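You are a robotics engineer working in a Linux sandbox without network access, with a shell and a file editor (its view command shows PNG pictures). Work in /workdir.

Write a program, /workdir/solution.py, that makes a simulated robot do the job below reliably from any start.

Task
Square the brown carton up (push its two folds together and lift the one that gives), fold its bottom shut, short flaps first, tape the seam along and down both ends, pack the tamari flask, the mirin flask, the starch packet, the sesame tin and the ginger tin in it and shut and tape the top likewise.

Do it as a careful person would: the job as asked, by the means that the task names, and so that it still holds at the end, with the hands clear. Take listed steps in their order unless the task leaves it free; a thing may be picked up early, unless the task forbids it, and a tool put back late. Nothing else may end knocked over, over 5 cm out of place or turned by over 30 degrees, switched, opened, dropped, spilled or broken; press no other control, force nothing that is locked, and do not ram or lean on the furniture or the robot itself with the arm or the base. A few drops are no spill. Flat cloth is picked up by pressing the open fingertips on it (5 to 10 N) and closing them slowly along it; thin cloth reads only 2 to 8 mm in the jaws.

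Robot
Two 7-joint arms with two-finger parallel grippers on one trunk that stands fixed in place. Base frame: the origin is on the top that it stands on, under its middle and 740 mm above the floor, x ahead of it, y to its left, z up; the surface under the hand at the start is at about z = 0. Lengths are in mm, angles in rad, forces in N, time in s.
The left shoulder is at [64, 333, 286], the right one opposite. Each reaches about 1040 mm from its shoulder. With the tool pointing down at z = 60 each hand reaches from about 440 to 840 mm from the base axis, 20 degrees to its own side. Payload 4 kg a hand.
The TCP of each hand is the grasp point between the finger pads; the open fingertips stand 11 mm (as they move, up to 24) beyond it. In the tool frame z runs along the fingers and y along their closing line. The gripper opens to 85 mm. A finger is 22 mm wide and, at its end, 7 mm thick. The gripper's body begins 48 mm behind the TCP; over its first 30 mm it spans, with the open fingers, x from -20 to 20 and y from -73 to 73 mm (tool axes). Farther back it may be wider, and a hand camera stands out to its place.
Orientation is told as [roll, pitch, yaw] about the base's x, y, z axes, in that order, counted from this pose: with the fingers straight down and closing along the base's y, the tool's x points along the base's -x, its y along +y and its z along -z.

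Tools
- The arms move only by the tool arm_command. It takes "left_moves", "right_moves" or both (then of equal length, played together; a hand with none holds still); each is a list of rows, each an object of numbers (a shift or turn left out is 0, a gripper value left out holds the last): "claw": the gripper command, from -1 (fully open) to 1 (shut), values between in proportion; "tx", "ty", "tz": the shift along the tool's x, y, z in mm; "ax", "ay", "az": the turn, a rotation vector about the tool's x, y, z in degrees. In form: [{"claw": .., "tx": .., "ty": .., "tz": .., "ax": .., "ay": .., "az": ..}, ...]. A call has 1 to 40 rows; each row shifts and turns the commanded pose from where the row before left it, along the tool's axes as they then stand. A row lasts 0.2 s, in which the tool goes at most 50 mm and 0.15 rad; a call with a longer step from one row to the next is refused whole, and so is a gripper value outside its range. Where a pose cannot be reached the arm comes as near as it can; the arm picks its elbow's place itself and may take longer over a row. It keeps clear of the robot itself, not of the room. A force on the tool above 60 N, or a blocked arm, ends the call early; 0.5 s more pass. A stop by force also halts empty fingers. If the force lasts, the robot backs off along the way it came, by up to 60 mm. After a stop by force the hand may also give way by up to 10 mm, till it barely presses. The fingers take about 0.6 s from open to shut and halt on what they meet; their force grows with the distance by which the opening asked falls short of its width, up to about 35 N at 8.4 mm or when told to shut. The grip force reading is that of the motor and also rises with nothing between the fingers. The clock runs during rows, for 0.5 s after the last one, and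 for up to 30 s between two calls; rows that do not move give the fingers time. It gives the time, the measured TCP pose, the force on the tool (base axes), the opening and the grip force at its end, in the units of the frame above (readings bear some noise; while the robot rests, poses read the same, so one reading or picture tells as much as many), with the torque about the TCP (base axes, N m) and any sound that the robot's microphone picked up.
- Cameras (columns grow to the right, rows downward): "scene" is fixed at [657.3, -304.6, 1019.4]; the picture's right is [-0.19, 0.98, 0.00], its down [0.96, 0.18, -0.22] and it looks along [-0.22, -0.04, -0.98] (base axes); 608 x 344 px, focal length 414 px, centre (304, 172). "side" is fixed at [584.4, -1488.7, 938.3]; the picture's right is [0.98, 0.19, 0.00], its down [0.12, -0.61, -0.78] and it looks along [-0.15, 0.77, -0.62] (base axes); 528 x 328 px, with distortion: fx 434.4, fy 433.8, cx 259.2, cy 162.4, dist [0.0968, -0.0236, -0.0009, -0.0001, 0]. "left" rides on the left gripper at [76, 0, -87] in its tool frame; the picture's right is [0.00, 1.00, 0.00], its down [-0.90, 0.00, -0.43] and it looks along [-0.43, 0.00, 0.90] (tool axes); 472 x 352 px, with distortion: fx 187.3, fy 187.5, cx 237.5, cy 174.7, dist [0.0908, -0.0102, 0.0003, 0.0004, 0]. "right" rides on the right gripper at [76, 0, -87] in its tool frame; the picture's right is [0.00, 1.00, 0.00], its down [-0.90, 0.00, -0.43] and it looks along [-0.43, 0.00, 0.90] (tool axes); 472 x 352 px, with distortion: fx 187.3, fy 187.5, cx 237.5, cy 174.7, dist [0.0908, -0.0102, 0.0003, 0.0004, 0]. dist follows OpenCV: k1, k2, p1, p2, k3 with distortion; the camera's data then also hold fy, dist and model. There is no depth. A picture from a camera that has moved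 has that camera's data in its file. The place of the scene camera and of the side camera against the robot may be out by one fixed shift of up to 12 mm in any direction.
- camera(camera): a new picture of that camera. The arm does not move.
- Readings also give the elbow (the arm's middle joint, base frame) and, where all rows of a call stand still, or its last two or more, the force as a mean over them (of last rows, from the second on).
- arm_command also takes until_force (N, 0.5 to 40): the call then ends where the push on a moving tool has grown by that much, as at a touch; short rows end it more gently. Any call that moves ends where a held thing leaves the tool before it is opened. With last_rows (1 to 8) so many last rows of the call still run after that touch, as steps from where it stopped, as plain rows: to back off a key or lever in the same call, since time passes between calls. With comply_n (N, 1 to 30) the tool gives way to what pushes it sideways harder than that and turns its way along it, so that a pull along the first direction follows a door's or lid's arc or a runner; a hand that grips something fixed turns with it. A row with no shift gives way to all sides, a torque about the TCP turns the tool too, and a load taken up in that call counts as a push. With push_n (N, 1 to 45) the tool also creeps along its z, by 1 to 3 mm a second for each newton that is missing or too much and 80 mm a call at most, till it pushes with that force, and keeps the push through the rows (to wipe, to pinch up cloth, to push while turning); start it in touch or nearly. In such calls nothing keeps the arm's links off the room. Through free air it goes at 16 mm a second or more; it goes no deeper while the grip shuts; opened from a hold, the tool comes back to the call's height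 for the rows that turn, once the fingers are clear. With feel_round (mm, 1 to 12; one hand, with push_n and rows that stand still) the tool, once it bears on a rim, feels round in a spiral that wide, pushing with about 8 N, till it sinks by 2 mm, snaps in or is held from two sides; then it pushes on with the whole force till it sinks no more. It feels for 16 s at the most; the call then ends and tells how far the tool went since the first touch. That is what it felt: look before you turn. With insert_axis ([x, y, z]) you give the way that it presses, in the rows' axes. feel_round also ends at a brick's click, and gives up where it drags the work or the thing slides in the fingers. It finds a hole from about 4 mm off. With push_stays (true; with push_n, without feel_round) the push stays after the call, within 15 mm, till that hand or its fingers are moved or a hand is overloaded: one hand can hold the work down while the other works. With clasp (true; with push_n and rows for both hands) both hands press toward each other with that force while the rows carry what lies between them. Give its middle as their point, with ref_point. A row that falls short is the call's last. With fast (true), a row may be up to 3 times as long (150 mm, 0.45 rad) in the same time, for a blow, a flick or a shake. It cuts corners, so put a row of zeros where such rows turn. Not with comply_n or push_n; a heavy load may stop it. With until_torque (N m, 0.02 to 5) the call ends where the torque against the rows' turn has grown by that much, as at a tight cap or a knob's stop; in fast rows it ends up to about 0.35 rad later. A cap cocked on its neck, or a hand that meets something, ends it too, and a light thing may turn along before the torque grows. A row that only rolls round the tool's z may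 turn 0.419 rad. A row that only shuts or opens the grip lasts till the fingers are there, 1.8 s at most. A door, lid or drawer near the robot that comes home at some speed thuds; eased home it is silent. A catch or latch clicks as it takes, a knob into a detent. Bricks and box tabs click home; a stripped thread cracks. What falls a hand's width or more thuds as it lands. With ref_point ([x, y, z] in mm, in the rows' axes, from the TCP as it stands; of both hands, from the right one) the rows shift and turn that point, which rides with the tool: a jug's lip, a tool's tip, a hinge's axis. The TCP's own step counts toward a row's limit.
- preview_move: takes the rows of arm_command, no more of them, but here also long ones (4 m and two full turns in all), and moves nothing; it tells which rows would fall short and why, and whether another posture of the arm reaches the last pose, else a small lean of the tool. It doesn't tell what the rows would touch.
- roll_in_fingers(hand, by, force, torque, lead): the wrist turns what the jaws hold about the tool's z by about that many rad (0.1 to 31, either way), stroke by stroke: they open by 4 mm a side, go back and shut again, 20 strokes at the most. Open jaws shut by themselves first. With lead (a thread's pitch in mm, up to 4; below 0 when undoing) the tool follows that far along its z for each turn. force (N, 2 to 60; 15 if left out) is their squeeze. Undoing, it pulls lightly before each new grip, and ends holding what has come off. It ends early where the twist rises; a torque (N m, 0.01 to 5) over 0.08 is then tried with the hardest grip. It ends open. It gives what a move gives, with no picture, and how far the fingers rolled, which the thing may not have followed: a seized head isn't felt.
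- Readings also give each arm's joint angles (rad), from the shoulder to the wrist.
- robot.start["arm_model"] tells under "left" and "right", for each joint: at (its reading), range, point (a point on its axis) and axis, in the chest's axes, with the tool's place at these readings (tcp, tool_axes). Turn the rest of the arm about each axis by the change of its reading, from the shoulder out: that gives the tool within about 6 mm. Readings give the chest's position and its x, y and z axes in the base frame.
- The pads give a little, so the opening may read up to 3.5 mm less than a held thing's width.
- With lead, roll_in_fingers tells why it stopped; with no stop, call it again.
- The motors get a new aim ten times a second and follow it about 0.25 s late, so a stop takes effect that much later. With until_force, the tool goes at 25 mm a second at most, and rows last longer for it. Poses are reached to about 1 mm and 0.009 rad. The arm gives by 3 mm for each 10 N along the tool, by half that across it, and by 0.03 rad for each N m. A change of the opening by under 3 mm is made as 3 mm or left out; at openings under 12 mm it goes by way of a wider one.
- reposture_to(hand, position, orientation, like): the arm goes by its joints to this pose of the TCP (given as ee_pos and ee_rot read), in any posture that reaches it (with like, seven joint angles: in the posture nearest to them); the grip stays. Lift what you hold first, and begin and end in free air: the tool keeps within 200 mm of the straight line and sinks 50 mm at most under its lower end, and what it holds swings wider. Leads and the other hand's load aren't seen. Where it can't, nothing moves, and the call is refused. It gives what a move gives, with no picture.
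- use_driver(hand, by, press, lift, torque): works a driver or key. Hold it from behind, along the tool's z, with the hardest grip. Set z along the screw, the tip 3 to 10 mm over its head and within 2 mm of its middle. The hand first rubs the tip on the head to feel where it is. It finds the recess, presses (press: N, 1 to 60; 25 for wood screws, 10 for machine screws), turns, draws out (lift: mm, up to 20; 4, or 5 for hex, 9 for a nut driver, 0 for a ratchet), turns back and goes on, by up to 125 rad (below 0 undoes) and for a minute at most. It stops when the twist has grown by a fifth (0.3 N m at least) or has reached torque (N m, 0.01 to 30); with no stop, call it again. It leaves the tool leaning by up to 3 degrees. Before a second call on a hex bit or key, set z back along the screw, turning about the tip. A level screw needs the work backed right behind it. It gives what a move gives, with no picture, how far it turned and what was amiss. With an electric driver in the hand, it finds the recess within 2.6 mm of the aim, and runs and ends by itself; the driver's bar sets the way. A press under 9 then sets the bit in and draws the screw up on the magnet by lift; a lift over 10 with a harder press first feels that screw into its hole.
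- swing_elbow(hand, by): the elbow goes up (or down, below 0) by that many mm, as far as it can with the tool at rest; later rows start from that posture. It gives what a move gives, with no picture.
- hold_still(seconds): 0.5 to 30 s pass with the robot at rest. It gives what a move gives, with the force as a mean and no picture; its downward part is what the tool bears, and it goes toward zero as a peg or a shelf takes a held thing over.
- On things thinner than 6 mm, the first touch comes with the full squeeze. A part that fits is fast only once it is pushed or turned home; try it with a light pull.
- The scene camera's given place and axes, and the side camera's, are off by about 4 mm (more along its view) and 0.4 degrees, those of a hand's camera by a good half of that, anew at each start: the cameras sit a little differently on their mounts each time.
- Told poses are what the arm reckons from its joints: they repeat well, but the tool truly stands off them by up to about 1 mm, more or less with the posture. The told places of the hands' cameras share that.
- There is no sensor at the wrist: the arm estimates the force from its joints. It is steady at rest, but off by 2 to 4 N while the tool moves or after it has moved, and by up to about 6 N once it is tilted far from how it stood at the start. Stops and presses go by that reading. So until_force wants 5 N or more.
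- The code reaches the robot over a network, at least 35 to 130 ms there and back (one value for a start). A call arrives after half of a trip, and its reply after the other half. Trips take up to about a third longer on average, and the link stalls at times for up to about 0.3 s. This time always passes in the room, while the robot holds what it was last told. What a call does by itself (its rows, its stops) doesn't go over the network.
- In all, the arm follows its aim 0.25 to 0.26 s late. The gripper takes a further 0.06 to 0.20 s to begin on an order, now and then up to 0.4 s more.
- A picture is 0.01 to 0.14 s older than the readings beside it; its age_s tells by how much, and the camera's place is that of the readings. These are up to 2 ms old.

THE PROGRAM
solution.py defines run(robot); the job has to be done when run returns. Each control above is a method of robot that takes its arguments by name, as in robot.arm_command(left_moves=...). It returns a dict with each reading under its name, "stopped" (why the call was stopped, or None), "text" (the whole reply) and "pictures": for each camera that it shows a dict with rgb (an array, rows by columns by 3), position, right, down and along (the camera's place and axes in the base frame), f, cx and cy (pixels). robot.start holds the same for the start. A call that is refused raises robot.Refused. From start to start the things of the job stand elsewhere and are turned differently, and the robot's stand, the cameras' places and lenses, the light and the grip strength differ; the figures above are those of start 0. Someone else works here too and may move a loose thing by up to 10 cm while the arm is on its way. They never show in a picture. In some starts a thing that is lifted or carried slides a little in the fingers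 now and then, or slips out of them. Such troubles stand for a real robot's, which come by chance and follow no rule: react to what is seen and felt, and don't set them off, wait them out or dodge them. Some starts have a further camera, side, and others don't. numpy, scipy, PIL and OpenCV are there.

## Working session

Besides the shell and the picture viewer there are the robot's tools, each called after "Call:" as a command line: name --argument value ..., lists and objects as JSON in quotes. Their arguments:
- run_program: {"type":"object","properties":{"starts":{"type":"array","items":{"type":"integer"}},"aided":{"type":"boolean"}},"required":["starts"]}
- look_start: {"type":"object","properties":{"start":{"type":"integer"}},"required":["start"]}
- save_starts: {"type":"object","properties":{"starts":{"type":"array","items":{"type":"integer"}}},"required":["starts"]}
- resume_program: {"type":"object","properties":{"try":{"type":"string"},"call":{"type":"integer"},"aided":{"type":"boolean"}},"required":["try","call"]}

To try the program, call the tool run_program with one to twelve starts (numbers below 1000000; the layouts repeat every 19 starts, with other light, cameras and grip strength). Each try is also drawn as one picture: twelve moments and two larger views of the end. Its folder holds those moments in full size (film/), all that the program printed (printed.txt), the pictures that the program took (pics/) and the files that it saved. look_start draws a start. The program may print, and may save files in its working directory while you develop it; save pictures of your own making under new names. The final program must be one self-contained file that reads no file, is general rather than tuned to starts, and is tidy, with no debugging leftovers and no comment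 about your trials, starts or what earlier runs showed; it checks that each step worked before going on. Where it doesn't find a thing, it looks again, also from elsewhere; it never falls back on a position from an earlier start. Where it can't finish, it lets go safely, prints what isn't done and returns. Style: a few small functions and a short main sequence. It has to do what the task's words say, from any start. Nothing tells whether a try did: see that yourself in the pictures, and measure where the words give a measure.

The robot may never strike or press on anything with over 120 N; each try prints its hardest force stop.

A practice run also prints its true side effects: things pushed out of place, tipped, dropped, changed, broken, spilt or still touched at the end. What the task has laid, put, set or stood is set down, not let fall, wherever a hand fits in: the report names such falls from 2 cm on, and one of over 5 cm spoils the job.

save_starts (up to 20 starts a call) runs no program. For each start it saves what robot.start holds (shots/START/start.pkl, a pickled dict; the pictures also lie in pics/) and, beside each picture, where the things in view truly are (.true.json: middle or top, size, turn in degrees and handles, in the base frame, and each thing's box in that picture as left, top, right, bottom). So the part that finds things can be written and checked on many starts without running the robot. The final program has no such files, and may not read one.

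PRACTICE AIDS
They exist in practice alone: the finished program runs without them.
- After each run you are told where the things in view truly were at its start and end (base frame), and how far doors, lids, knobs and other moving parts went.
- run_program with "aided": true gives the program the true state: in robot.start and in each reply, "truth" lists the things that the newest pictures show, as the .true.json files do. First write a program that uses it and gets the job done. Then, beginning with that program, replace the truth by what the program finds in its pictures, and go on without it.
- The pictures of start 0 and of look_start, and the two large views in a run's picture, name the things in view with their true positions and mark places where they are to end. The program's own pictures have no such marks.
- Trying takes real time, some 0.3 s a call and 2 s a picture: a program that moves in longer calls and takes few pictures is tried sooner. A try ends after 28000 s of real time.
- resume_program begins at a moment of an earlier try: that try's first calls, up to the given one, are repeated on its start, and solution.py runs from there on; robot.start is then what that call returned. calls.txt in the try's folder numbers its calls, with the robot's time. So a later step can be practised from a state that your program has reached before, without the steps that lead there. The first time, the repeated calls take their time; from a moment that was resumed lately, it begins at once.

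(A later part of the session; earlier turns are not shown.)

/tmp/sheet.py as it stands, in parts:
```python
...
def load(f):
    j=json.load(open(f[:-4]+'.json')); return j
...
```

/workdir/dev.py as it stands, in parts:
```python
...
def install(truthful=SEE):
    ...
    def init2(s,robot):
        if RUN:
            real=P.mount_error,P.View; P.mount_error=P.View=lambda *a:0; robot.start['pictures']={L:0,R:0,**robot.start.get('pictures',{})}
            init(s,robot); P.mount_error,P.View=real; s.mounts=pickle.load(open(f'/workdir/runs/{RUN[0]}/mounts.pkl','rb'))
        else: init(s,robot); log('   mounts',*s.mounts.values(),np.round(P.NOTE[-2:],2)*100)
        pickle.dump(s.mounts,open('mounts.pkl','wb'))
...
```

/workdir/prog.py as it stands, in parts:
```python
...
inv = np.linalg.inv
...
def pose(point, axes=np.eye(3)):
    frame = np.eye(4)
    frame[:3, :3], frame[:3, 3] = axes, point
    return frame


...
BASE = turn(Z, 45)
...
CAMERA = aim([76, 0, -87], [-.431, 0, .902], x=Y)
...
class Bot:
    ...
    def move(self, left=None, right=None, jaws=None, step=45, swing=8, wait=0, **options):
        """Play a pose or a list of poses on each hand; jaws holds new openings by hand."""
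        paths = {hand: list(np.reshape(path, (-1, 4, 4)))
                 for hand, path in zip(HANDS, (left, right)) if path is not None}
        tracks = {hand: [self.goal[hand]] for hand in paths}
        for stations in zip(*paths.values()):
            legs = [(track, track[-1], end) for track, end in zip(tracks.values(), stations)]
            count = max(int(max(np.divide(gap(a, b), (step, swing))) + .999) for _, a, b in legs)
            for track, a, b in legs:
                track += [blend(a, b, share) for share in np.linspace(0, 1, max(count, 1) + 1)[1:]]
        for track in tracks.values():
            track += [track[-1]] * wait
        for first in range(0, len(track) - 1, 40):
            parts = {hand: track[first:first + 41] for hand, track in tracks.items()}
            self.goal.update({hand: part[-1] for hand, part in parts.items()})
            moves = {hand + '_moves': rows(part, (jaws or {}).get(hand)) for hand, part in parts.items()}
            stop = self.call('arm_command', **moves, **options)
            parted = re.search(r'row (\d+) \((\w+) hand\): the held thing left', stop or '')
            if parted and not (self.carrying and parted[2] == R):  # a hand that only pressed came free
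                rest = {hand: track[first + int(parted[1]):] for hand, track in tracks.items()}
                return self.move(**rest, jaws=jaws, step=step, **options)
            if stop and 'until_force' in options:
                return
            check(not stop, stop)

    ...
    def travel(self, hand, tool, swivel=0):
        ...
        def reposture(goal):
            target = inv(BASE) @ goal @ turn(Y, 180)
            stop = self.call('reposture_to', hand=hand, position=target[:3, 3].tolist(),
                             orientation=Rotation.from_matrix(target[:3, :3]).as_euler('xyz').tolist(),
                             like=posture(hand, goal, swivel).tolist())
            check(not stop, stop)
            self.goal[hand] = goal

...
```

Call:
run_program --starts '[430,431,432,433,434,435,436,437,438,447]'

```text
start 430: the program ran to its end; ended at 1043 s after 417 calls; force stops 0; side effects: none; picture: runs/109_start430/film.png
truly, at the start (base frame, mm): tamari flask middle [239.0, -528.0, 17.0], turned -40.0 degrees; brown carton inside top [413.0, -651.0, 74.0], turned -39.0 degrees; mirin flask middle [404.0, -390.0, 17.0], turned -5.0 degrees; starch packet middle [260.0, -373.0, 18.0], turned -174.0 degrees; sesame tin middle [370.0, -230.0, 19.0], turned 25.0 degrees; ginger tin middle [520.0, -326.0, 20.0], turned 39.0 degrees; brown carton left wall middle [416.0, -600.0, 8.0], turned to 2.0 degrees (shut 90.0, open 0.0); brown carton left bottom flap middle [366.0, -662.0, 8.0], turned to 0.0 degrees (shut 90.0, open 0.0); brown carton front bottom flap middle [387.0, -684.0, 2.0], turned to 0.0 degrees (shut 90.0, open 0.0); brown carton left top flap middle [466.0, -537.0, 8.0], turned to 0.0 degrees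 (shut 90.0, open 0.0); brown carton front top flap middle [492.0, -553.0, 2.0], turned to 0.0 degrees (shut 90.0, open 0.0); brown carton back wall middle [548.0, -706.0, 11.0], turned to 178.0 degrees (shut 90.0, open 0.0); brown carton back bottom flap middle [496.0, -772.0, 11.0], turned to 0.0 degrees (shut 90.0, open 0.0); brown carton back top flap middle [601.0, -641.0, 11.0], turned to 0.0 degrees (shut 90.0, open 0.0); brown carton right wall middle [572.0, -725.0, 4.0], turned to 2.0 degrees (shut 90.0, open 0.0); carton leaflet middle [731.0, -270.0, 133.0], turned -46.0 degrees
truly, at the end (base frame, mm): brown carton middle [209.0, -56.0, 50.0], turned 74.0 degrees; tamari flask middle [308.0, 4.0, 24.0], turned 165.0 degrees; brown carton inside top [278.0, -76.0, 8.0], turned 74.0 degrees; mirin flask middle [298.0, -44.0, 24.0], turned 165.0 degrees; starch packet middle [267.0, -139.0, 25.0], turned -17.0 degrees; sesame tin middle [238.0, -78.0, 24.0], turned 102.0 degrees; ginger tin middle [312.0, -93.0, 25.0], turned 104.0 degrees; red tape gun middle [746.0, -724.0, 29.0], turned 48.0 degrees; chicken chunk middle [891.0, -870.0, 20.0], turned -163.0 degrees; brown carton right top flap middle [297.0, -11.0, 94.0], turned to 90.0 degrees (shut 90.0, open 0.0); skewer brace middle [963.0, -802.0, 7.0], turned 15.0 degrees; chicken chunk middle [840.0, -921.0, 20.0], turned 135.0 degrees; brown carton front top flap middle [244.0, -66.0, 98.0], turned to 90.3 degrees (shut 90.0, open 0.0); brown carton back top flap middle [314.0, -83.0, 98.0], turned to 90.3 degrees (shut 90.0, open 0.0); brown carton right wall middle [307.0, 23.0, 50.0], turned to 88.9 degrees (shut 90.0, open 0.0); steel skewer middle [1021.0, -864.0, 90.0], turned -45.0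 degrees
truly, parts that move: brown carton left wall turns from 90 (shut) to 0 (open) degrees: 2 at the start, 2 to 134.4 on the way, 88.9 at the end; brown carton left bottom flap turns from 90 (shut) to 0 (open) degrees: 0 at the start, 0 to 131.2 on the way, 89.7 at the end; brown carton front bottom flap turns from 90 (shut) to 0 (open) degrees: 0 at the start, -3 to 90.4 on the way, 90 at the end; brown carton left top flap turns from 90 (shut) to 0 (open) degrees: 0 at the start, -0.7 to 129.9 on the way, 90 at the end; brown carton front top flap turns from 90 (shut) to 0 (open) degrees: 0 at the start, -55.9 to 91.3 on the way, 90.3 at the end; brown carton back wall turns from 90 (shut) to 0 (open) degrees: 178 at the start, 45.6 to 178 on the way, 91.1 at the end; brown carton back bottom flap turns from 90 (shut) to 0 (open) degrees: 0 at the start, -60 to 90.3 on the way, 90 at the end; brown carton back top flap turns from 90 (shut) to 0 (open) degrees: 0 at the start, -52.4 to 90.3 on the way, 90.3 at the end
The carton is packed and taped shut.

start 431: the program ran to its end; ended at 1081 s after 416 calls; force stops 0; side effects: none; picture: runs/109_start431/film.png
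truly, at the start (base frame, mm): tamari flask middle [196.0, -507.0, 17.0], turned 125.0 degrees; brown carton inside top [412.0, -620.0, 74.0], turned -37.0 degrees; mirin flask middle [268.0, -446.0, 17.0], turned -67.0 degrees; starch packet middle [303.0, -303.0, 18.0], turned 167.0 degrees; sesame tin middle [360.0, -411.0, 19.0], turned -144.0 degrees; ginger tin middle [477.0, -327.0, 20.0], turned 138.0 degrees; brown carton left wall middle [413.0, -568.0, 8.0], turned to 2.0 degrees (shut 90.0, open 0.0); brown carton left bottom flap middle [365.0, -632.0, 8.0], turned to 0.0 degrees (shut 90.0, open 0.0); brown carton front bottom flap middle [387.0, -653.0, 2.0], turned to 0.0 degrees (shut 90.0, open 0.0); brown carton left top flap middle [461.0, -504.0, 8.0], turned to 0.0 degrees (shut 90.0, open 0.0); brown carton back wall middle [549.0, -670.0, 11.0], turned to 178.0 degrees (shut 90.0, open 0.0); brown carton back bottom flap middle [499.0, -737.0, 11.0], turned to 0.0 degrees (shut 90.0, open 0.0); brown carton front top flap middle [487.0, -519.0, 2.0], turned to 0.0 degrees (shut 90.0, open 0.0); brown carton right wall middle [574.0, -688.0, 4.0], turned to 2.0 degrees (shut 90.0, open 0.0); brown carton right bottom flap middle [526.0, -752.0, 4.0], turned to -0.0 degrees (shut 90.0, open 0.0); brown carton back top flap middle [599.0, -602.0, 11.0], turned to 0.0 degrees (shut 90.0, open 0.0)
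truly, at the end (base frame, mm): brown carton middle [212.0, -57.0, 50.0], turned 75.0 degrees; tamari flask middle [306.0, 3.0, 24.0], turned -10.0 degrees; brown carton inside top [281.0, -76.0, 8.0], turned 75.0 degrees; mirin flask middle [295.0, -45.0, 24.0], turned 165.0 degrees; starch packet middle [273.0, -142.0, 25.0], turned -13.0 degrees; sesame tin middle [242.0, -77.0, 24.0], turned -44.0 degrees; ginger tin middle [316.0, -96.0, 25.0], turned -134.0 degrees; red tape gun middle [737.0, -687.0, 29.0], turned 47.0 degrees; brown carton right top flap middle [299.0, -12.0, 94.0], turned to 90.0 degrees (shut 90.0, open 0.0); brown carton front top flap middle [246.0, -67.0, 98.0], turned to 90.3 degrees (shut 90.0, open 0.0); brown carton back top flap middle [316.0, -84.0, 98.0], turned to 90.3 degrees (shut 90.0, open 0.0); chicken chunk middle [891.0, -870.0, 20.0], turned -163.0 degrees; skewer brace middle [963.0, -802.0, 7.0], turned 15.0 degrees; brown carton right wall middle [308.0, 23.0, 50.0], turned to 89.1 degrees (shut 90.0, open 0.0); chicken chunk middle [840.0, -921.0, 20.0], turned 135.0 degrees; brown carton left top flap middle [263.0, -139.0, 94.0], turned to 90.0 degrees (shut 90.0, open 0.0)
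truly, parts that move: brown carton left wall turns from 90 (shut) to 0 (open) degrees: 2 at the start, 2 to 134.4 on the way, 89.1 at the end; brown carton left bottom flap turns from 90 (shut) to 0 (open) degrees: 0 at the start, 0 to 131.5 on the way, 89.7 at the end; brown carton front bottom flap turns from 90 (shut) to 0 (open) degrees: 0 at the start, -2.5 to 90.5 on the way, 90 at the end; brown carton left top flap turns from 90 (shut) to 0 (open) degrees: 0 at the start, -0.6 to 129.7 on the way, 90 at the end; brown carton back wall turns from 90 (shut) to 0 (open) degrees: 178 at the start, 45.6 to 178 on the way, 90.9 at the end; brown carton back bottom flap turns from 90 (shut) to 0 (open) degrees: 0 at the start, -59.8 to 90.3 on the way, 90 at the end; brown carton front top flap turns from 90 (shut) to 0 (open) degrees: 0 at the start, -51.9 to 90.7 on the way, 90.3 at the end; brown carton right wall turns from 90 (shut) to 0 (open) degrees: 2 at the start, 2 to 134.4 on the way, 89.1 at the end
The carton is packed and taped shut.

start 432: the program ran to its end; ended at 1079 s after 417 calls; force stops 0; side effects: none; picture: runs/109_start432/film.png
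truly, at the start (base frame, mm): brown carton middle [439.0, -558.0, 2.0], turned -45.0 degrees; tamari flask middle [235.0, -528.0, 17.0], turned -21.0 degrees; brown carton inside top [409.0, -588.0, 74.0], turned -45.0 degrees; mirin flask middle [280.0, -434.0, 17.0], turned -49.0 degrees; starch packet middle [335.0, -376.0, 18.0], turned -40.0 degrees; sesame tin middle [494.0, -271.0, 19.0], turned 35.0 degrees; ginger tin middle [422.0, -245.0, 20.0], turned 58.0 degrees; brown carton left wall middle [418.0, -537.0, 8.0], turned to 2.0 degrees (shut 90.0, open 0.0); brown carton left top flap middle [474.0, -480.0, 8.0], turned to 0.0 degrees (shut 90.0, open 0.0); brown carton front top flap middle [498.0, -499.0, 2.0], turned to 0.0 degrees (shut 90.0, open 0.0); brown carton left bottom flap middle [361.0, -593.0, 8.0], turned to 0.0 degrees (shut 90.0, open 0.0); brown carton front bottom flap middle [380.0, -617.0, 2.0], turned to 0.0 degrees (shut 90.0, open 0.0); brown carton back wall middle [538.0, -657.0, 11.0], turned to 178.0 degrees (shut 90.0, open 0.0); brown carton back top flap middle [597.0, -598.0, 11.0], turned to 0.0 degrees (shut 90.0, open 0.0); brown carton back bottom flap middle [479.0, -716.0, 11.0], turned to 0.0 degrees (shut 90.0, open 0.0); carton leaflet middle [771.0, -325.0, 133.0], turned -45.0 degrees
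truly, at the end (base frame, mm): brown carton middle [210.0, -58.0, 50.0], turned 76.0 degrees; tamari flask middle [307.0, 4.0, 24.0], turned 166.0 degrees; mirin flask middle [293.0, -44.0, 24.0], turned 166.0 degrees; starch packet middle [274.0, -140.0, 25.0], turned 165.0 degrees; sesame tin middle [241.0, -77.0, 24.0], turned 105.0 degrees; ginger tin middle [316.0, -97.0, 25.0], turned 110.0 degrees; red tape gun middle [713.0, -773.0, 29.0], turned 45.0 degrees; chicken chunk middle [891.0, -870.0, 20.0], turned -163.0 degrees; chicken chunk middle [840.0, -921.0, 20.0], turned 135.0 degrees; brown carton right top flap middle [295.0, -11.0, 94.0], turned to 90.0 degrees (shut 90.0, open 0.0); skewer brace middle [963.0, -802.0, 7.0], turned 15.0 degrees; brown carton front top flap middle [245.0, -66.0, 98.0], turned to 90.3 degrees (shut 90.0, open 0.0); brown carton back top flap middle [315.0, -83.0, 98.0], turned to 90.3 degrees (shut 90.0, open 0.0); chicken chunk middle [942.0, -921.0, 20.0], turned -116.0 degrees; brown carton right wall middle [304.0, 24.0, 50.0], turned to 89.9 degrees (shut 90.0, open 0.0); chicken chunk middle [891.0, -972.0, 20.0], turned -178.0 degrees
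truly, parts that move: brown carton left wall turns from 90 (shut) to 0 (open) degrees: 2 at the start, 2 to 134.3 on the way, 89.9 at the end; brown carton left top flap turns from 90 (shut) to 0 (open) degrees: 0 at the start, -0.6 to 128.9 on the way, 90 at the end; brown carton front top flap turns from 90 (shut) to 0 (open) degrees: 0 at the start, -52.6 to 90.7 on the way, 90.3 at the end; brown carton left bottom flap turns from 90 (shut) to 0 (open) degrees: 0 at the start, 0 to 130 on the way, 89.7 at the end; brown carton front bottom flap turns from 90 (shut) to 0 (open) degrees: 0 at the start, -2.7 to 90.5 on the way, 90 at the end; brown carton back wall turns from 90 (shut) to 0 (open) degrees: 178 at the start, 45.7 to 178 on the way, 90.1 at the end; brown carton back top flap turns from 90 (shut) to 0 (open) degrees: 0 at the start, -56.3 to 90.3 on the way, 90.3 at the end; brown carton back bottom flap turns from 90 (shut) to 0 (open) degrees: 0 at the start, -60.7 to 90.3 on the way, 90 at the end
The carton is packed and taped shut.

start 433: the program ran to its end; ended at 1394 s after 631 calls; force stops 0; side effects: none; picture: runs/109_start433/film.png
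truly, at the start (base frame, mm): brown carton middle [533.0, -620.0, 2.0], turned -34.0 degrees; tamari flask middle [233.0, -543.0, 17.0], turned -46.0 degrees; brown carton inside top [510.0, -655.0, 74.0], turned -34.0 degrees; mirin flask middle [592.0, -432.0, 17.0], turned -61.0 degrees; starch packet middle [397.0, -515.0, 18.0], turned -125.0 degrees; sesame tin middle [483.0, -446.0, 19.0], turned 142.0 degrees; ginger tin middle [311.0, -495.0, 20.0], turned 104.0 degrees; brown carton left bottom flap middle [464.0, -669.0, 8.0], turned to 0.0 degrees (shut 90.0, open 0.0); brown carton left wall middle [509.0, -603.0, 8.0], turned to 2.0 degrees (shut 90.0, open 0.0); brown carton front bottom flap middle [486.0, -689.0, 2.0], turned to 0.0 degrees (shut 90.0, open 0.0); brown carton left top flap middle [554.0, -537.0, 8.0], turned to 0.0 degrees (shut 90.0, open 0.0); brown carton front top flap middle [581.0, -551.0, 2.0], turned to 0.0 degrees (shut 90.0, open 0.0); brown carton back bottom flap middle [602.0, -768.0, 11.0], turned to 0.0 degrees (shut 90.0, open 0.0); brown carton back wall middle [649.0, -699.0, 11.0], turned to 178.0 degrees (shut 90.0, open 0.0); brown carton back top flap middle [696.0, -630.0, 11.0], turned to 0.0 degrees (shut 90.0, open 0.0)
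truly, at the end (base frame, mm): brown carton middle [199.0, -58.0, 50.0], turned 76.0 degrees; tamari flask middle [301.0, 3.0, 24.0], turned 165.0 degrees; mirin flask middle [288.0, -52.0, 23.0], turned 167.0 degrees; starch packet middle [266.0, -141.0, 25.0], turned -14.0 degrees; sesame tin middle [232.0, -78.0, 24.0], turned -134.0 degrees; ginger tin middle [313.0, -100.0, 26.0], turned -166.0 degrees; brown carton right top flap middle [286.0, -9.0, 94.0], turned to 90.0 degrees (shut 90.0, open 0.0); brown carton back top flap middle [305.0, -81.0, 98.0], turned to 90.3 degrees (shut 90.0, open 0.0); brown carton front top flap middle [234.0, -66.0, 98.0], turned to 90.3 degrees (shut 90.0, open 0.0); brown carton right wall middle [294.0, 25.0, 50.0], turned to 88.9 degrees (shut 90.0, open 0.0); brown carton left top flap middle [253.0, -138.0, 94.0], turned to 90.0 degrees (shut 90.0, open 0.0); brown carton back wall middle [340.0, -89.0, 50.0], turned to 91.1 degrees (shut 90.0, open 0.0); red tape gun middle [399.0, -81.0, 27.0], turned 70.0 degrees; brown carton back bottom flap middle [305.0, -81.0, 2.0], turned to 90.0 degrees (shut 90.0, open 0.0); brown carton front bottom flap middle [234.0, -66.0, 2.0], turned to 90.0 degrees (shut 90.0, open 0.0); brown carton left wall middle [246.0, -173.0, 50.0], turned to 88.9 degrees (shut 90.0, open 0.0)
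truly, parts that move: brown carton left bottom flap turns from 90 (shut) to 0 (open) degrees: 0 at the start, 0 to 129.8 on the way, 89.7 at the end; brown carton left wall turns from 90 (shut) to 0 (open) degrees: 2 at the start, 2 to 135 on the way, 88.9 at the end; brown carton front bottom flap turns from 90 (shut) to 0 (open) degrees: 0 at the start, -2.7 to 90.4 on the way, 90 at the end; brown carton left top flap turns from 90 (shut) to 0 (open) degrees: 0 at the start, -0.8 to 129.6 on the way, 90 at the end; brown carton front top flap turns from 90 (shut) to 0 (open) degrees: 0 at the start, -53 to 90.4 on the way, 90.3 at the end; brown carton back bottom flap turns from 90 (shut) to 0 (open) degrees: 0 at the start, -59.1 to 90.3 on the way, 90 at the end; brown carton back wall turns from 90 (shut) to 0 (open) degrees: 178 at the start, 45 to 178 on the way, 91.1 at the end; brown carton back top flap turns from 90 (shut) to 0 (open) degrees: 0 at the start, -57 to 90.3 on the way, 90.3 at the end
Trying again: stopped (right hand): the held thing left the tool; the commanded pose is now the measured one.
Trying again: the ginger tin is not between the fingers.
Trying again: stopped in row 5 (right hand): the held thing left the tool; the commanded pose is now the measured one.
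Trying again: cannot find the overturned gun.
Trying again: cannot find the overturned gun.
Trying again: cannot find the overturned gun.
Stopped: cannot find the overturned gun. Not done: putting the tape gun back.

start 434: the program ran to its end; ended at 431 s after 176 calls; force stops 0; side effects: none; picture: runs/109_start434/film.png
truly, at the start (base frame, mm): brown carton middle [438.0, -588.0, 2.0], turned -59.0 degrees; tamari flask middle [179.0, -423.0, 17.0], turned 146.0 degrees; brown carton inside top [402.0, -610.0, 74.0], turned -59.0 degrees; mirin flask middle [292.0, -426.0, 17.0], turned -53.0 degrees; starch packet middle [363.0, -367.0, 18.0], turned -59.0 degrees; sesame tin middle [287.0, -304.0, 19.0], turned -45.0 degrees; ginger tin middle [490.0, -398.0, 20.0], turned -13.0 degrees; brown carton left top flap middle [490.0, -521.0, 8.0], turned to 0.0 degrees (shut 90.0, open 0.0); brown carton left wall middle [422.0, -563.0, 8.0], turned to 2.0 degrees (shut 90.0, open 0.0); brown carton front top flap middle [509.0, -545.0, 2.0], turned to 0.0 degrees (shut 90.0, open 0.0); brown carton left bottom flap middle [354.0, -604.0, 8.0], turned to 0.0 degrees (shut 90.0, open 0.0); brown carton front bottom flap middle [366.0, -632.0, 2.0], turned to 0.0 degrees (shut 90.0, open 0.0); brown carton back top flap middle [582.0, -664.0, 11.0], turned to 0.0 degrees (shut 90.0, open 0.0); brown carton back wall middle [511.0, -708.0, 11.0], turned to 178.0 degrees (shut 90.0, open 0.0); carton leaflet middle [762.0, -354.0, 133.0], turned -41.0 degrees; brown carton back bottom flap middle [439.0, -751.0, 11.0], turned to 0.0 degrees (shut 90.0, open 0.0)
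truly, at the end (base frame, mm): brown carton middle [162.0, -332.0, 119.0], turned -94.0 degrees; tamari flask middle [169.0, -452.0, 17.0], turned 175.0 degrees; brown carton inside top [233.0, -337.0, 161.0], turned -94.0 degrees; mirin flask middle [287.0, -462.0, 17.0], turned -5.0 degrees; starch packet middle [363.0, -367.0, 18.0], turned -59.0 degrees; sesame tin middle [323.0, -423.0, 19.0], turned -10.0 degrees; ginger tin middle [490.0, -398.0, 20.0], turned -13.0 degrees; brown carton left bottom flap middle [238.0, -271.0, 163.0], turned to 89.7 degrees (shut 90.0, open 0.0); brown carton back bottom flap middle [269.0, -340.0, 167.0], turned to 89.6 degrees (shut 90.0, open 0.0); brown carton left wall middle [241.0, -236.0, 119.0], turned to 89.7 degrees (shut 90.0, open 0.0); brown carton front bottom flap middle [197.0, -334.0, 167.0], turned to 89.7 degrees (shut 90.0, open 0.0); brown carton back wall middle [305.0, -343.0, 119.0], turned to 90.3 degrees (shut 90.0, open 0.0); brown carton right bottom flap middle [228.0, -403.0, 163.0], turned to 89.7 degrees (shut 90.0, open 0.0); brown carton left top flap middle [241.0, -235.0, 39.0], turned to -0.9 degrees (shut 90.0, open 0.0); brown carton right wall middle [226.0, -439.0, 119.0], turned to 89.7 degrees (shut 90.0, open 0.0); brown carton back top flap middle [304.0, -343.0, 35.0], turned to 1.2 degrees (shut 90.0, open 0.0)
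truly, parts that move: brown carton left top flap turns from 90 (shut) to 0 (open) degrees: 0 at the start, -1.1 to 0 on the way, -0.9 at the end; brown carton left wall turns from 90 (shut) to 0 (open) degrees: 2 at the start, 2 to 135 on the way, 89.7 at the end; brown carton front top flap turns from 90 (shut) to 0 (open) degrees: 0 at the start, 0 to 5.1 on the way, 0.5 at the end; brown carton left bottom flap turns from 90 (shut) to 0 (open) degrees: 0 at the start, -0.1 to 130.2 on the way, 89.7 at the end; brown carton front bottom flap turns from 90 (shut) to 0 (open) degrees: 0 at the start, -3.1 to 91 on the way, 89.7 at the end; brown carton back top flap turns from 90 (shut) to 0 (open) degrees: 0 at the start, -6.1 to 1.8 on the way, 1.2 at the end; brown carton back wall turns from 90 (shut) to 0 (open) degrees: 178 at the start, 45 to 178 on the way, 90.3 at the end; brown carton back bottom flap turns from 90 (shut) to 0 (open) degrees: 0 at the start, -60.3 to 90.3 on the way, 89.6 at the end
Trying again: cannot make out the carton.
Stopped: cannot make out the carton. Not done: shutting and taping its bottom, turning it over, packing it, shutting and taping its top, putting the tape gun back.

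start 435: the program ran to its end; ended at 1079 s after 417 calls; force stops 0; side effects: none; picture: runs/109_start435/film.png
truly, at the start (base frame, mm): brown carton middle [480.0, -587.0, 2.0], turned -48.0 degrees; tamari flask middle [286.0, -540.0, 17.0], turned 83.0 degrees; brown carton inside top [448.0, -615.0, 74.0], turned -48.0 degrees; mirin flask middle [587.0, -422.0, 17.0], turned 13.0 degrees; starch packet middle [410.0, -423.0, 18.0], turned -167.0 degrees; sesame tin middle [374.0, -330.0, 19.0], turned 117.0 degrees; ginger tin middle [547.0, -342.0, 20.0], turned -149.0 degrees; brown carton left wall middle [460.0, -564.0, 8.0], turned to 2.0 degrees (shut 90.0, open 0.0); brown carton left top flap middle [519.0, -511.0, 8.0], turned to 0.0 degrees (shut 90.0, open 0.0); brown carton front top flap middle [542.0, -531.0, 2.0], turned to 0.0 degrees (shut 90.0, open 0.0); brown carton left bottom flap middle [400.0, -617.0, 8.0], turned to 0.0 degrees (shut 90.0, open 0.0); brown carton front bottom flap middle [417.0, -642.0, 2.0], turned to 0.0 degrees (shut 90.0, open 0.0); brown carton back wall middle [572.0, -691.0, 11.0], turned to 178.0 degrees (shut 90.0, open 0.0); brown carton back top flap middle [635.0, -636.0, 11.0], turned to 0.0 degrees (shut 90.0, open 0.0); brown carton back bottom flap middle [510.0, -747.0, 11.0], turned to 0.0 degrees (shut 90.0, open 0.0); brown carton right wall middle [593.0, -714.0, 4.0], turned to 2.0 degrees (shut 90.0, open 0.0)
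truly, at the end (base frame, mm): brown carton middle [211.0, -59.0, 50.0], turned 74.0 degrees; tamari flask middle [310.0, 2.0, 24.0], turned -14.0 degrees; brown carton inside top [280.0, -78.0, 8.0], turned 74.0 degrees; mirin flask middle [299.0, -46.0, 24.0], turned 164.0 degrees; starch packet middle [270.0, -149.0, 25.0], turned -16.0 degrees; sesame tin middle [239.0, -78.0, 24.0], turned -167.0 degrees; ginger tin middle [314.0, -99.0, 25.0], turned -73.0 degrees; red tape gun middle [755.0, -774.0, 29.0], turned 52.0 degrees; chicken chunk middle [926.0, -905.0, 20.0], turned -163.0 degrees; brown carton right top flap middle [299.0, -13.0, 94.0], turned to 90.0 degrees (shut 90.0, open 0.0); chicken chunk middle [875.0, -956.0, 20.0], turned 135.0 degrees; skewer brace middle [998.0, -837.0, 7.0], turned 15.0 degrees; brown carton front top flap middle [245.0, -69.0, 98.0], turned to 90.3 degrees (shut 90.0, open 0.0); brown carton back top flap middle [315.0, -85.0, 98.0], turned to 90.3 degrees (shut 90.0, open 0.0); brown carton right wall middle [308.0, 21.0, 50.0], turned to 88.4 degrees (shut 90.0, open 0.0); brown carton left top flap middle [261.0, -140.0, 94.0], turned to 90.0 degrees (shut 90.0, open 0.0)
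truly, parts that move: brown carton left wall turns from 90 (shut) to 0 (open) degrees: 2 at the start, 2 to 134.2 on the way, 88.4 at the end; brown carton left top flap turns from 90 (shut) to 0 (open) degrees: 0 at the start, -0.6 to 130.2 on the way, 90 at the end; brown carton front top flap turns from 90 (shut) to 0 (open) degrees: 0 at the start, -54.6 to 90.4 on the way, 90.3 at the end; brown carton left bottom flap turns from 90 (shut) to 0 (open) degrees: 0 at the start, 0 to 130.9 on the way, 89.7 at the end; brown carton front bottom flap turns from 90 (shut) to 0 (open) degrees: 0 at the start, -2.7 to 90.4 on the way, 90 at the end; brown carton back wall turns from 90 (shut) to 0 (open) degrees: 178 at the start, 45.8 to 178 on the way, 91.6 at the end; brown carton back top flap turns from 90 (shut) to 0 (open) degrees: 0 at the start, -52 to 90.3 on the way, 90.3 at the end; brown carton back bottom flap turns from 90 (shut) to 0 (open) degrees: 0 at the start, -60.7 to 90.3 on the way, 90 at the end
The carton is packed and taped shut.

start 436: the program ran to its end; ended at 1062 s after 417 calls; force stops 0; side effects: none; picture: runs/109_start436/film.png
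truly, at the start (base frame, mm): brown carton middle [441.0, -607.0, 2.0], turned -52.0 degrees; tamari flask middle [237.0, -413.0, 17.0], turned 150.0 degrees; brown carton inside top [408.0, -634.0, 74.0], turned -52.0 degrees; mirin flask middle [381.0, -211.0, 17.0], turned 37.0 degrees; starch packet middle [357.0, -341.0, 18.0], turned 128.0 degrees; sesame tin middle [365.0, -467.0, 19.0], turned -164.0 degrees; ginger tin middle [445.0, -323.0, 20.0], turned 79.0 degrees; brown carton left top flap middle [485.0, -534.0, 8.0], turned to 0.0 degrees (shut 90.0, open 0.0); brown carton front top flap middle [506.0, -555.0, 2.0], turned to 0.0 degrees (shut 90.0, open 0.0); brown carton left wall middle [422.0, -584.0, 8.0], turned to 2.0 degrees (shut 90.0, open 0.0); brown carton left bottom flap middle [359.0, -634.0, 8.0], turned to 0.0 degrees (shut 90.0, open 0.0); brown carton back top flap middle [593.0, -665.0, 11.0], turned to 0.0 degrees (shut 90.0, open 0.0); brown carton front bottom flap middle [375.0, -660.0, 2.0], turned to 0.0 degrees (shut 90.0, open 0.0); brown carton back wall middle [528.0, -717.0, 11.0], turned to 178.0 degrees (shut 90.0, open 0.0); brown carton right top flap middle [609.0, -691.0, 4.0], turned to -0.0 degrees (shut 90.0, open 0.0); brown carton right wall middle [546.0, -741.0, 4.0], turned to 2.0 degrees (shut 90.0, open 0.0)
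truly, at the end (base frame, mm): brown carton middle [212.0, -58.0, 50.0], turned 75.0 degrees; tamari flask middle [301.0, 3.0, 24.0], turned -9.0 degrees; brown carton inside top [281.0, -76.0, 8.0], turned 75.0 degrees; mirin flask middle [298.0, -45.0, 24.0], turned 165.0 degrees; starch packet middle [272.0, -148.0, 25.0], turned -15.0 degrees; sesame tin middle [241.0, -78.0, 24.0], turned -76.0 degrees; ginger tin middle [315.0, -97.0, 25.0], turned 172.0 degrees; red tape gun middle [759.0, -711.0, 29.0], turned 47.0 degrees; brown carton right top flap middle [299.0, -12.0, 94.0], turned to 90.0 degrees (shut 90.0, open 0.0); chicken chunk middle [891.0, -870.0, 20.0], turned -163.0 degrees; skewer brace middle [963.0, -802.0, 7.0], turned 15.0 degrees; brown carton front top flap middle [246.0, -67.0, 98.0], turned to 90.3 degrees (shut 90.0, open 0.0); brown carton back top flap middle [316.0, -84.0, 98.0], turned to 90.3 degrees (shut 90.0, open 0.0); chicken chunk middle [840.0, -921.0, 20.0], turned 135.0 degrees; brown carton right wall middle [308.0, 23.0, 50.0], turned to 89.1 degrees (shut 90.0, open 0.0); brown carton left top flap middle [263.0, -139.0, 94.0], turned to 90.0 degrees (shut 90.0, open 0.0)
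truly, parts that move: brown carton left top flap turns from 90 (shut) to 0 (open) degrees: 0 at the start, -0.8 to 130 on the way, 90 at the end; brown carton front top flap turns from 90 (shut) to 0 (open) degrees: 0 at the start, -51.9 to 90.8 on the way, 90.3 at the end; brown carton left wall turns from 90 (shut) to 0 (open) degrees: 2 at the start, 2 to 134.6 on the way, 89.1 at the end; brown carton left bottom flap turns from 90 (shut) to 0 (open) degrees: 0 at the start, 0 to 130.5 on the way, 89.7 at the end; brown carton back top flap turns from 90 (shut) to 0 (open) degrees: 0 at the start, -52.2 to 90.3 on the way, 90.3 at the end; brown carton front bottom flap turns from 90 (shut) to 0 (open) degrees: 0 at the start, -3.2 to 90.9 on the way, 90 at the end; brown carton back wall turns from 90 (shut) to 0 (open) degrees: 178 at the start, 45.4 to 178 on the way, 90.9 at the end; brown carton right top flap turns from 90 (shut) to 0 (open) degrees: -0 at the start, -0.1 to 131.7 on the way, 90 at the end
The carton is packed and taped shut.

start 437: the program ran to its end; ended at 1063 s after 403 calls; force stops 0; side effects: none; picture: runs/109_start437/film.png
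truly, at the start (base frame, mm): brown carton middle [523.0, -475.0, 2.0], turned -57.0 degrees; tamari flask middle [268.0, -482.0, 17.0], turned 43.0 degrees; brown carton inside top [488.0, -498.0, 74.0], turned -57.0 degrees; mirin flask middle [250.0, -356.0, 17.0], turned -156.0 degrees; starch packet middle [463.0, -264.0, 18.0], turned 158.0 degrees; sesame tin middle [423.0, -347.0, 19.0], turned 56.0 degrees; ginger tin middle [330.0, -392.0, 20.0], turned -159.0 degrees; brown carton left bottom flap middle [440.0, -493.0, 8.0], turned to 0.0 degrees (shut 90.0, open 0.0); brown carton front bottom flap middle [453.0, -520.0, 2.0], turned to 0.0 degrees (shut 90.0, open 0.0); brown carton left wall middle [507.0, -449.0, 8.0], turned to 2.0 degrees (shut 90.0, open 0.0); brown carton back bottom flap middle [528.0, -638.0, 11.0], turned to 0.0 degrees (shut 90.0, open 0.0); brown carton left top flap middle [574.0, -406.0, 8.0], turned to 0.0 degrees (shut 90.0, open 0.0); brown carton front top flap middle [594.0, -429.0, 2.0], turned to 0.0 degrees (shut 90.0, open 0.0); brown carton back wall middle [599.0, -592.0, 11.0], turned to 178.0 degrees (shut 90.0, open 0.0); brown carton right wall middle [615.0, -618.0, 4.0], turned to 2.0 degrees (shut 90.0, open 0.0); brown carton back top flap middle [669.0, -547.0, 11.0], turned to 0.0 degrees (shut 90.0, open 0.0)
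truly, at the end (base frame, mm): brown carton middle [209.0, -59.0, 50.0], turned 74.0 degrees; tamari flask middle [307.0, -4.0, 24.0], turned 165.0 degrees; brown carton inside top [278.0, -79.0, 8.0], turned 74.0 degrees; mirin flask middle [288.0, -45.0, 24.0], turned -15.0 degrees; starch packet middle [268.0, -147.0, 25.0], turned -15.0 degrees; sesame tin middle [241.0, -80.0, 24.0], turned 138.0 degrees; ginger tin middle [312.0, -97.0, 25.0], turned -75.0 degrees; red tape gun middle [727.0, -708.0, 29.0], turned 35.0 degrees; brown carton right top flap middle [297.0, -13.0, 94.0], turned to 90.0 degrees (shut 90.0, open 0.0); chicken chunk middle [891.0, -870.0, 20.0], turned -163.0 degrees; brown carton front top flap middle [243.0, -69.0, 98.0], turned to 90.3 degrees (shut 90.0, open 0.0); brown carton back top flap middle [314.0, -84.0, 98.0], turned to 90.3 degrees (shut 90.0, open 0.0); skewer brace middle [963.0, -802.0, 7.0], turned 15.0 degrees; chicken chunk middle [840.0, -921.0, 20.0], turned 135.0 degrees; brown carton right wall middle [306.0, 21.0, 50.0], turned to 88.1 degrees (shut 90.0, open 0.0); brown carton left top flap middle [259.0, -140.0, 94.0], turned to 90.0 degrees (shut 90.0, open 0.0)
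truly, parts that move: brown carton left bottom flap turns from 90 (shut) to 0 (open) degrees: 0 at the start, 0 to 130.6 on the way, 89.7 at the end; brown carton front bottom flap turns from 90 (shut) to 0 (open) degrees: 0 at the start, -2.7 to 90.4 on the way, 90 at the end; brown carton left wall turns from 90 (shut) to 0 (open) degrees: 2 at the start, 2 to 134.6 on the way, 88.1 at the end; brown carton back bottom flap turns from 90 (shut) to 0 (open) degrees: 0 at the start, -60.4 to 90.4 on the way, 90 at the end; brown carton left top flap turns from 90 (shut) to 0 (open) degrees: 0 at the start, -0.7 to 129.9 on the way, 90 at the end; brown carton front top flap turns from 90 (shut) to 0 (open) degrees: 0 at the start, -51.6 to 91.1 on the way, 90.3 at the end; brown carton back wall turns from 90 (shut) to 0 (open) degrees: 178 at the start, 45.4 to 178 on the way, 91.9 at the end; brown carton right wall turns from 90 (shut) to 0 (open) degrees: 2 at the start, 2 to 134.6 on the way, 88.1 at the end
The carton is packed and taped shut.

start 438: the program ran to its end; ended at 1126 s after 432 calls; force stops 0; side effects: none; picture: runs/109_start438/film.png
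truly, at the start (base frame, mm): tamari flask middle [279.0, -423.0, 17.0], turned 156.0 degrees; brown carton inside top [406.0, -619.0, 74.0], turned -30.0 degrees; mirin flask middle [372.0, -335.0, 17.0], turned 154.0 degrees; starch packet middle [532.0, -375.0, 18.0], turned -147.0 degrees; sesame tin middle [458.0, -278.0, 19.0], turned -152.0 degrees; ginger tin middle [243.0, -510.0, 20.0], turned 68.0 degrees; brown carton left top flap middle [442.0, -499.0, 8.0], turned to 0.0 degrees (shut 90.0, open 0.0); brown carton front top flap middle [470.0, -511.0, 2.0], turned to 0.0 degrees (shut 90.0, open 0.0); brown carton left wall middle [402.0, -568.0, 8.0], turned to 2.0 degrees (shut 90.0, open 0.0); brown carton back top flap middle [591.0, -582.0, 11.0], turned to 0.0 degrees (shut 90.0, open 0.0); brown carton back wall middle [548.0, -654.0, 11.0], turned to 178.0 degrees (shut 90.0, open 0.0); brown carton left bottom flap middle [361.0, -636.0, 8.0], turned to 0.0 degrees (shut 90.0, open 0.0); brown carton right top flap middle [615.0, -600.0, 4.0], turned to -0.0 degrees (shut 90.0, open 0.0); brown carton front bottom flap middle [385.0, -655.0, 2.0], turned to 0.0 degrees (shut 90.0, open 0.0); brown carton right wall middle [574.0, -669.0, 4.0], turned to 2.0 degrees (shut 90.0, open 0.0); carton leaflet middle [691.0, -279.0, 133.0], turned -49.0 degrees
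truly, at the end (base frame, mm): brown carton middle [209.0, -57.0, 50.0], turned 75.0 degrees; tamari flask middle [303.0, 3.0, 24.0], turned -13.0 degrees; brown carton inside top [278.0, -76.0, 8.0], turned 75.0 degrees; mirin flask middle [293.0, -50.0, 23.0], turned -15.0 degrees; starch packet middle [271.0, -138.0, 25.0], turned -15.0 degrees; sesame tin middle [243.0, -79.0, 24.0], turned -76.0 degrees; ginger tin middle [313.0, -97.0, 25.0], turned -168.0 degrees; red tape gun middle [702.0, -727.0, 29.0], turned 45.0 degrees; brown carton right top flap middle [296.0, -11.0, 94.0], turned to 90.0 degrees (shut 90.0, open 0.0); chicken chunk middle [891.0, -870.0, 20.0], turned -163.0 degrees; chicken chunk middle [840.0, -921.0, 20.0], turned 135.0 degrees; brown carton front top flap middle [243.0, -66.0, 98.0], turned to 90.3 degrees (shut 90.0, open 0.0); brown carton back top flap middle [313.0, -84.0, 98.0], turned to 90.3 degrees (shut 90.0, open 0.0); skewer brace middle [963.0, -802.0, 7.0], turned 15.0 degrees; brown carton right wall middle [305.0, 23.0, 50.0], turned to 89.5 degrees (shut 90.0, open 0.0); brown carton left top flap middle [261.0, -139.0, 94.0], turned to 90.0 degrees (shut 90.0, open 0.0)
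truly, parts that move: brown carton left top flap turns from 90 (shut) to 0 (open) degrees: 0 at the start, -0.7 to 129.9 on the way, 90 at the end; brown carton front top flap turns from 90 (shut) to 0 (open) degrees: 0 at the start, -52.9 to 91.6 on the way, 90.3 at the end; brown carton left wall turns from 90 (shut) to 0 (open) degrees: 2 at the start, 2 to 134.7 on the way, 89.5 at the end; brown carton back top flap turns from 90 (shut) to 0 (open) degrees: 0 at the start, -56.2 to 90.3 on the way, 90.3 at the end; brown carton back wall turns from 90 (shut) to 0 (open) degrees: 178 at the start, 45.3 to 178 on the way, 90.5 at the end; brown carton left bottom flap turns from 90 (shut) to 0 (open) degrees: 0 at the start, 0 to 131.6 on the way, 89.7 at the end; brown carton right top flap turns from 90 (shut) to 0 (open) degrees: -0 at the start, -0.2 to 131.5 on the way, 90 at the end; brown carton front bottom flap turns from 90 (shut) to 0 (open) degrees: 0 at the start, -2.6 to 91.3 on the way, 90 at the end
Trying again: stopped in row 4 (right hand): the held thing left the tool; the commanded pose is now the measured one.
The carton is packed and taped shut.

start 447: the program ran to its end; ended at 1073 s after 404 calls; force stops 0; side effects: none; picture: runs/109_start447/film.png
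truly, at the start (base frame, mm): brown carton middle [509.0, -678.0, 2.0], turned -26.0 degrees; tamari flask middle [309.0, -577.0, 17.0], turned -56.0 degrees; brown carton inside top [491.0, -716.0, 74.0], turned -26.0 degrees; mirin flask middle [348.0, -518.0, 17.0], turned -56.0 degrees; starch packet middle [427.0, -421.0, 18.0], turned -163.0 degrees; sesame tin middle [391.0, -340.0, 19.0], turned 136.0 degrees; ginger tin middle [553.0, -364.0, 20.0], turned 65.0 degrees; brown carton left top flap middle [517.0, -593.0, 8.0], turned to 0.0 degrees (shut 90.0, open 0.0); brown carton left wall middle [482.0, -665.0, 8.0], turned to 2.0 degrees (shut 90.0, open 0.0); brown carton front top flap middle [546.0, -602.0, 2.0], turned to 0.0 degrees (shut 90.0, open 0.0); brown carton left bottom flap middle [448.0, -737.0, 8.0], turned to 0.0 degrees (shut 90.0, open 0.0); brown carton front bottom flap middle [473.0, -754.0, 2.0], turned to 0.0 degrees (shut 90.0, open 0.0); brown carton back top flap middle [672.0, -663.0, 11.0], turned to 0.0 degrees (shut 90.0, open 0.0); brown carton back wall middle [636.0, -738.0, 11.0], turned to 178.0 degrees (shut 90.0, open 0.0); brown carton back bottom flap middle [600.0, -814.0, 11.0], turned to 0.0 degrees (shut 90.0, open 0.0)
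truly, at the end (base frame, mm): brown carton middle [208.0, -56.0, 50.0], turned 74.0 degrees; tamari flask middle [306.0, 5.0, 24.0], turned 165.0 degrees; brown carton inside top [277.0, -76.0, 8.0], turned 74.0 degrees; mirin flask middle [292.0, -43.0, 24.0], turned 165.0 degrees; starch packet middle [268.0, -145.0, 25.0], turned -15.0 degrees; sesame tin middle [240.0, -73.0, 24.0], turned -135.0 degrees; ginger tin middle [307.0, -90.0, 24.0], turned 140.0 degrees; red tape gun middle [803.0, -798.0, 29.0], turned 53.0 degrees; brown carton right top flap middle [296.0, -10.0, 94.0], turned to 90.0 degrees (shut 90.0, open 0.0); chicken chunk middle [962.0, -940.0, 20.0], turned -163.0 degrees; skewer brace middle [1033.0, -872.0, 7.0], turned 15.0 degrees; chicken chunk middle [911.0, -991.0, 20.0], turned 135.0 degrees; brown carton front top flap middle [242.0, -66.0, 98.0], turned to 90.3 degrees (shut 90.0, open 0.0); brown carton back top flap middle [313.0, -82.0, 98.0], turned to 90.3 degrees (shut 90.0, open 0.0); brown carton right wall middle [305.0, 24.0, 50.0], turned to 88.5 degrees (shut 90.0, open 0.0); brown carton left top flap middle [259.0, -137.0, 94.0], turned to 90.0 degrees (shut 90.0, open 0.0)
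truly, parts that move: brown carton left top flap turns from 90 (shut) to 0 (open) degrees: 0 at the start, -0.6 to 129.7 on the way, 90 at the end; brown carton left wall turns from 90 (shut) to 0 (open) degrees: 2 at the start, 2 to 134.6 on the way, 88.5 at the end; brown carton front top flap turns from 90 (shut) to 0 (open) degrees: 0 at the start, -54.8 to 90.4 on the way, 90.3 at the end; brown carton left bottom flap turns from 90 (shut) to 0 (open) degrees: 0 at the start, 0 to 130.4 on the way, 89.7 at the end; brown carton front bottom flap turns from 90 (shut) to 0 (open) degrees: 0 at the start, -2.7 to 90.4 on the way, 90 at the end; brown carton back top flap turns from 90 (shut) to 0 (open) degrees: 0 at the start, -52.6 to 90.3 on the way, 90.3 at the end; brown carton back wall turns from 90 (shut) to 0 (open) degrees: 178 at the start, 45.4 to 178 on the way, 91.5 at the end; brown carton back bottom flap turns from 90 (shut) to 0 (open) degrees: 0 at the start, -61 to 90.3 on the way, 90 at the end
The carton is packed and taped shut.
```

```bash
cd /workdir; cat > /tmp/where.py <<'E'
import sys,glob,json,os,numpy as np
sys.path.insert(0,'/workdir')
from prog import *
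for r in sys.argv[1:]:
    out=[]
    for f in sorted(glob.glob(r+'/pics/*_right.json')):
        j=json.load(open(f)); F=BASE@pose(j['position'],np.column_stack([j[a] for a in ('right','down','along')]))@inv(CAMERA)
        out.append(os.path.basename(f)[:3]+str(F[:3,3].round().astype(int).tolist()).replace(' ',''))
    print(r,' '.join(out))
E
python /tmp/where.py runs/109_start434; sed -n '105,176p' runs/109_start434/calls.txt | sed 's/arm_command/a/;s/reposture_to/r/;s/camera/C/;s/ s / /' | tr '\n' ';'
```

```text
runs/109_start434 000[607,-19,303] 008[702,-172,363] 010[844,-92,367] 013[828,-224,169] 025[837,-203,169] 049[341,101,368] 095[340,101,368] 109[341,101,368] 130[341,101,368] 133[925,-122,358] 135[905,-57,287] 139[1003,27,198] 144[958,14,200] 148[969,-114,141] 154[817,-75,196] 157[177,244,429] 163[208,186,372] 165[290,49,349] 179[817,-74,198] 190[341,102,368] 196[341,101,438] 202[340,102,368] 208[341,102,438]
105 290.3 a;106 299.8 r;107 300.0 C;108 301.2 r;109 301.4 C;110 302.8 a;111 308.7 r;112 308.8 C;113 310.1 a;114 312.1 a;115 316.4 a;116 317.8 a;117 317.9 C;118 318.8 a;119 325.8 r;120 325.9 C;121 327.0 a;122 330.0 a;123 331.3 a;124 332.3 a;125 334.1 a;126 334.2 C;127 335.3 a;128 339.6 a;129 339.7 C;130 341.7 a;131 344.5 a;132 349.9 a;133 351.6 a;134 351.7 C;135 355.8 a;136 355.9 C;137 360.1 a;138 363.1 a;139 365.9 a;140 367.7 a;141 369.9 a;142 372.2 a;143 375.4 a;144 378.7 a;145 380.1 a;146 382.0 a;147 384.4 a;148 384.5 C;149 387.1 a;150 389.8 a;151 391.7 a;152 393.4 a;153 394.4 a;154 403.6 r;155 404.4 a;156 414.2 r;157 414.4 C;158 414.5 C;159 415.8 a;160 417.4 r;161 418.2 a;162 419.6 r;163 419.8 C;164 419.9 C;165 421.1 a;166 422.6 r;167 423.4 a;168 424.9 r;169 425.0 C;170 425.2 C;171 426.4 a;172 427.8 r;173 428.6 a;174 430.2 r;175 430.3 C;176 430.5 C;
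```

View /workdir/runs/109_start434/film.png

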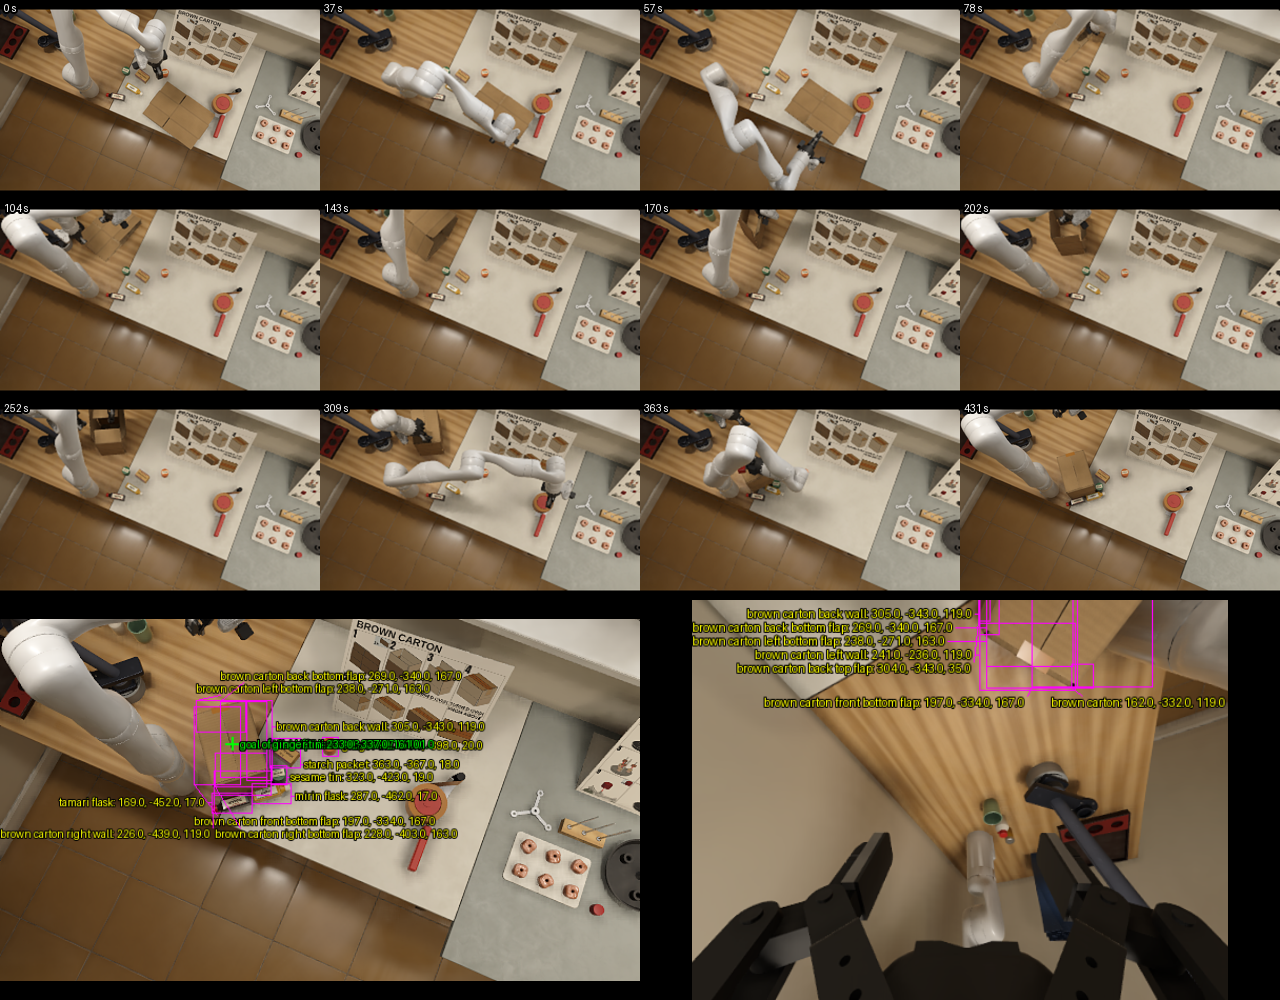

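```bash
cd /workdir; python /tmp/where.py runs/109_start435 | cut -c1-420; python - <<'E'
import cv2,numpy as np,glob
a=[cv2.imread(f'runs/109_start434/pics/{n}_right.png') for n in ('154','157','163','165')]
fs=sorted(glob.glob('runs/109_start435/pics/*_right.png'))
print([f[-13:-10] for f in fs[14:18]])
b=[cv2.imread(f) for f in fs[14:18]]
cv2.imwrite('v/a.png',np.vstack([np.hstack(a),np.hstack(b)]))
E
```

```text
runs/109_start435 000[741,-59,248] 008[703,-173,363] 010[844,-92,367] 013[878,-174,169] 025[881,-153,169] 050[342,101,368] 096[342,101,368] 110[341,101,368] 130[341,101,368] 133[925,-122,359] 135[906,-58,288] 139[1081,23,201] 145[958,13,200] 149[966,-118,141] 155[817,-75,196] 158[182,247,428] 164[216,193,380] 166[297,55,355] 180[817,-74,197] 191[342,101,368] 194[309,41,259] 214[341,102,368] 217[463,-143,363] 219[605,
['155', '158', '164', '166']
```

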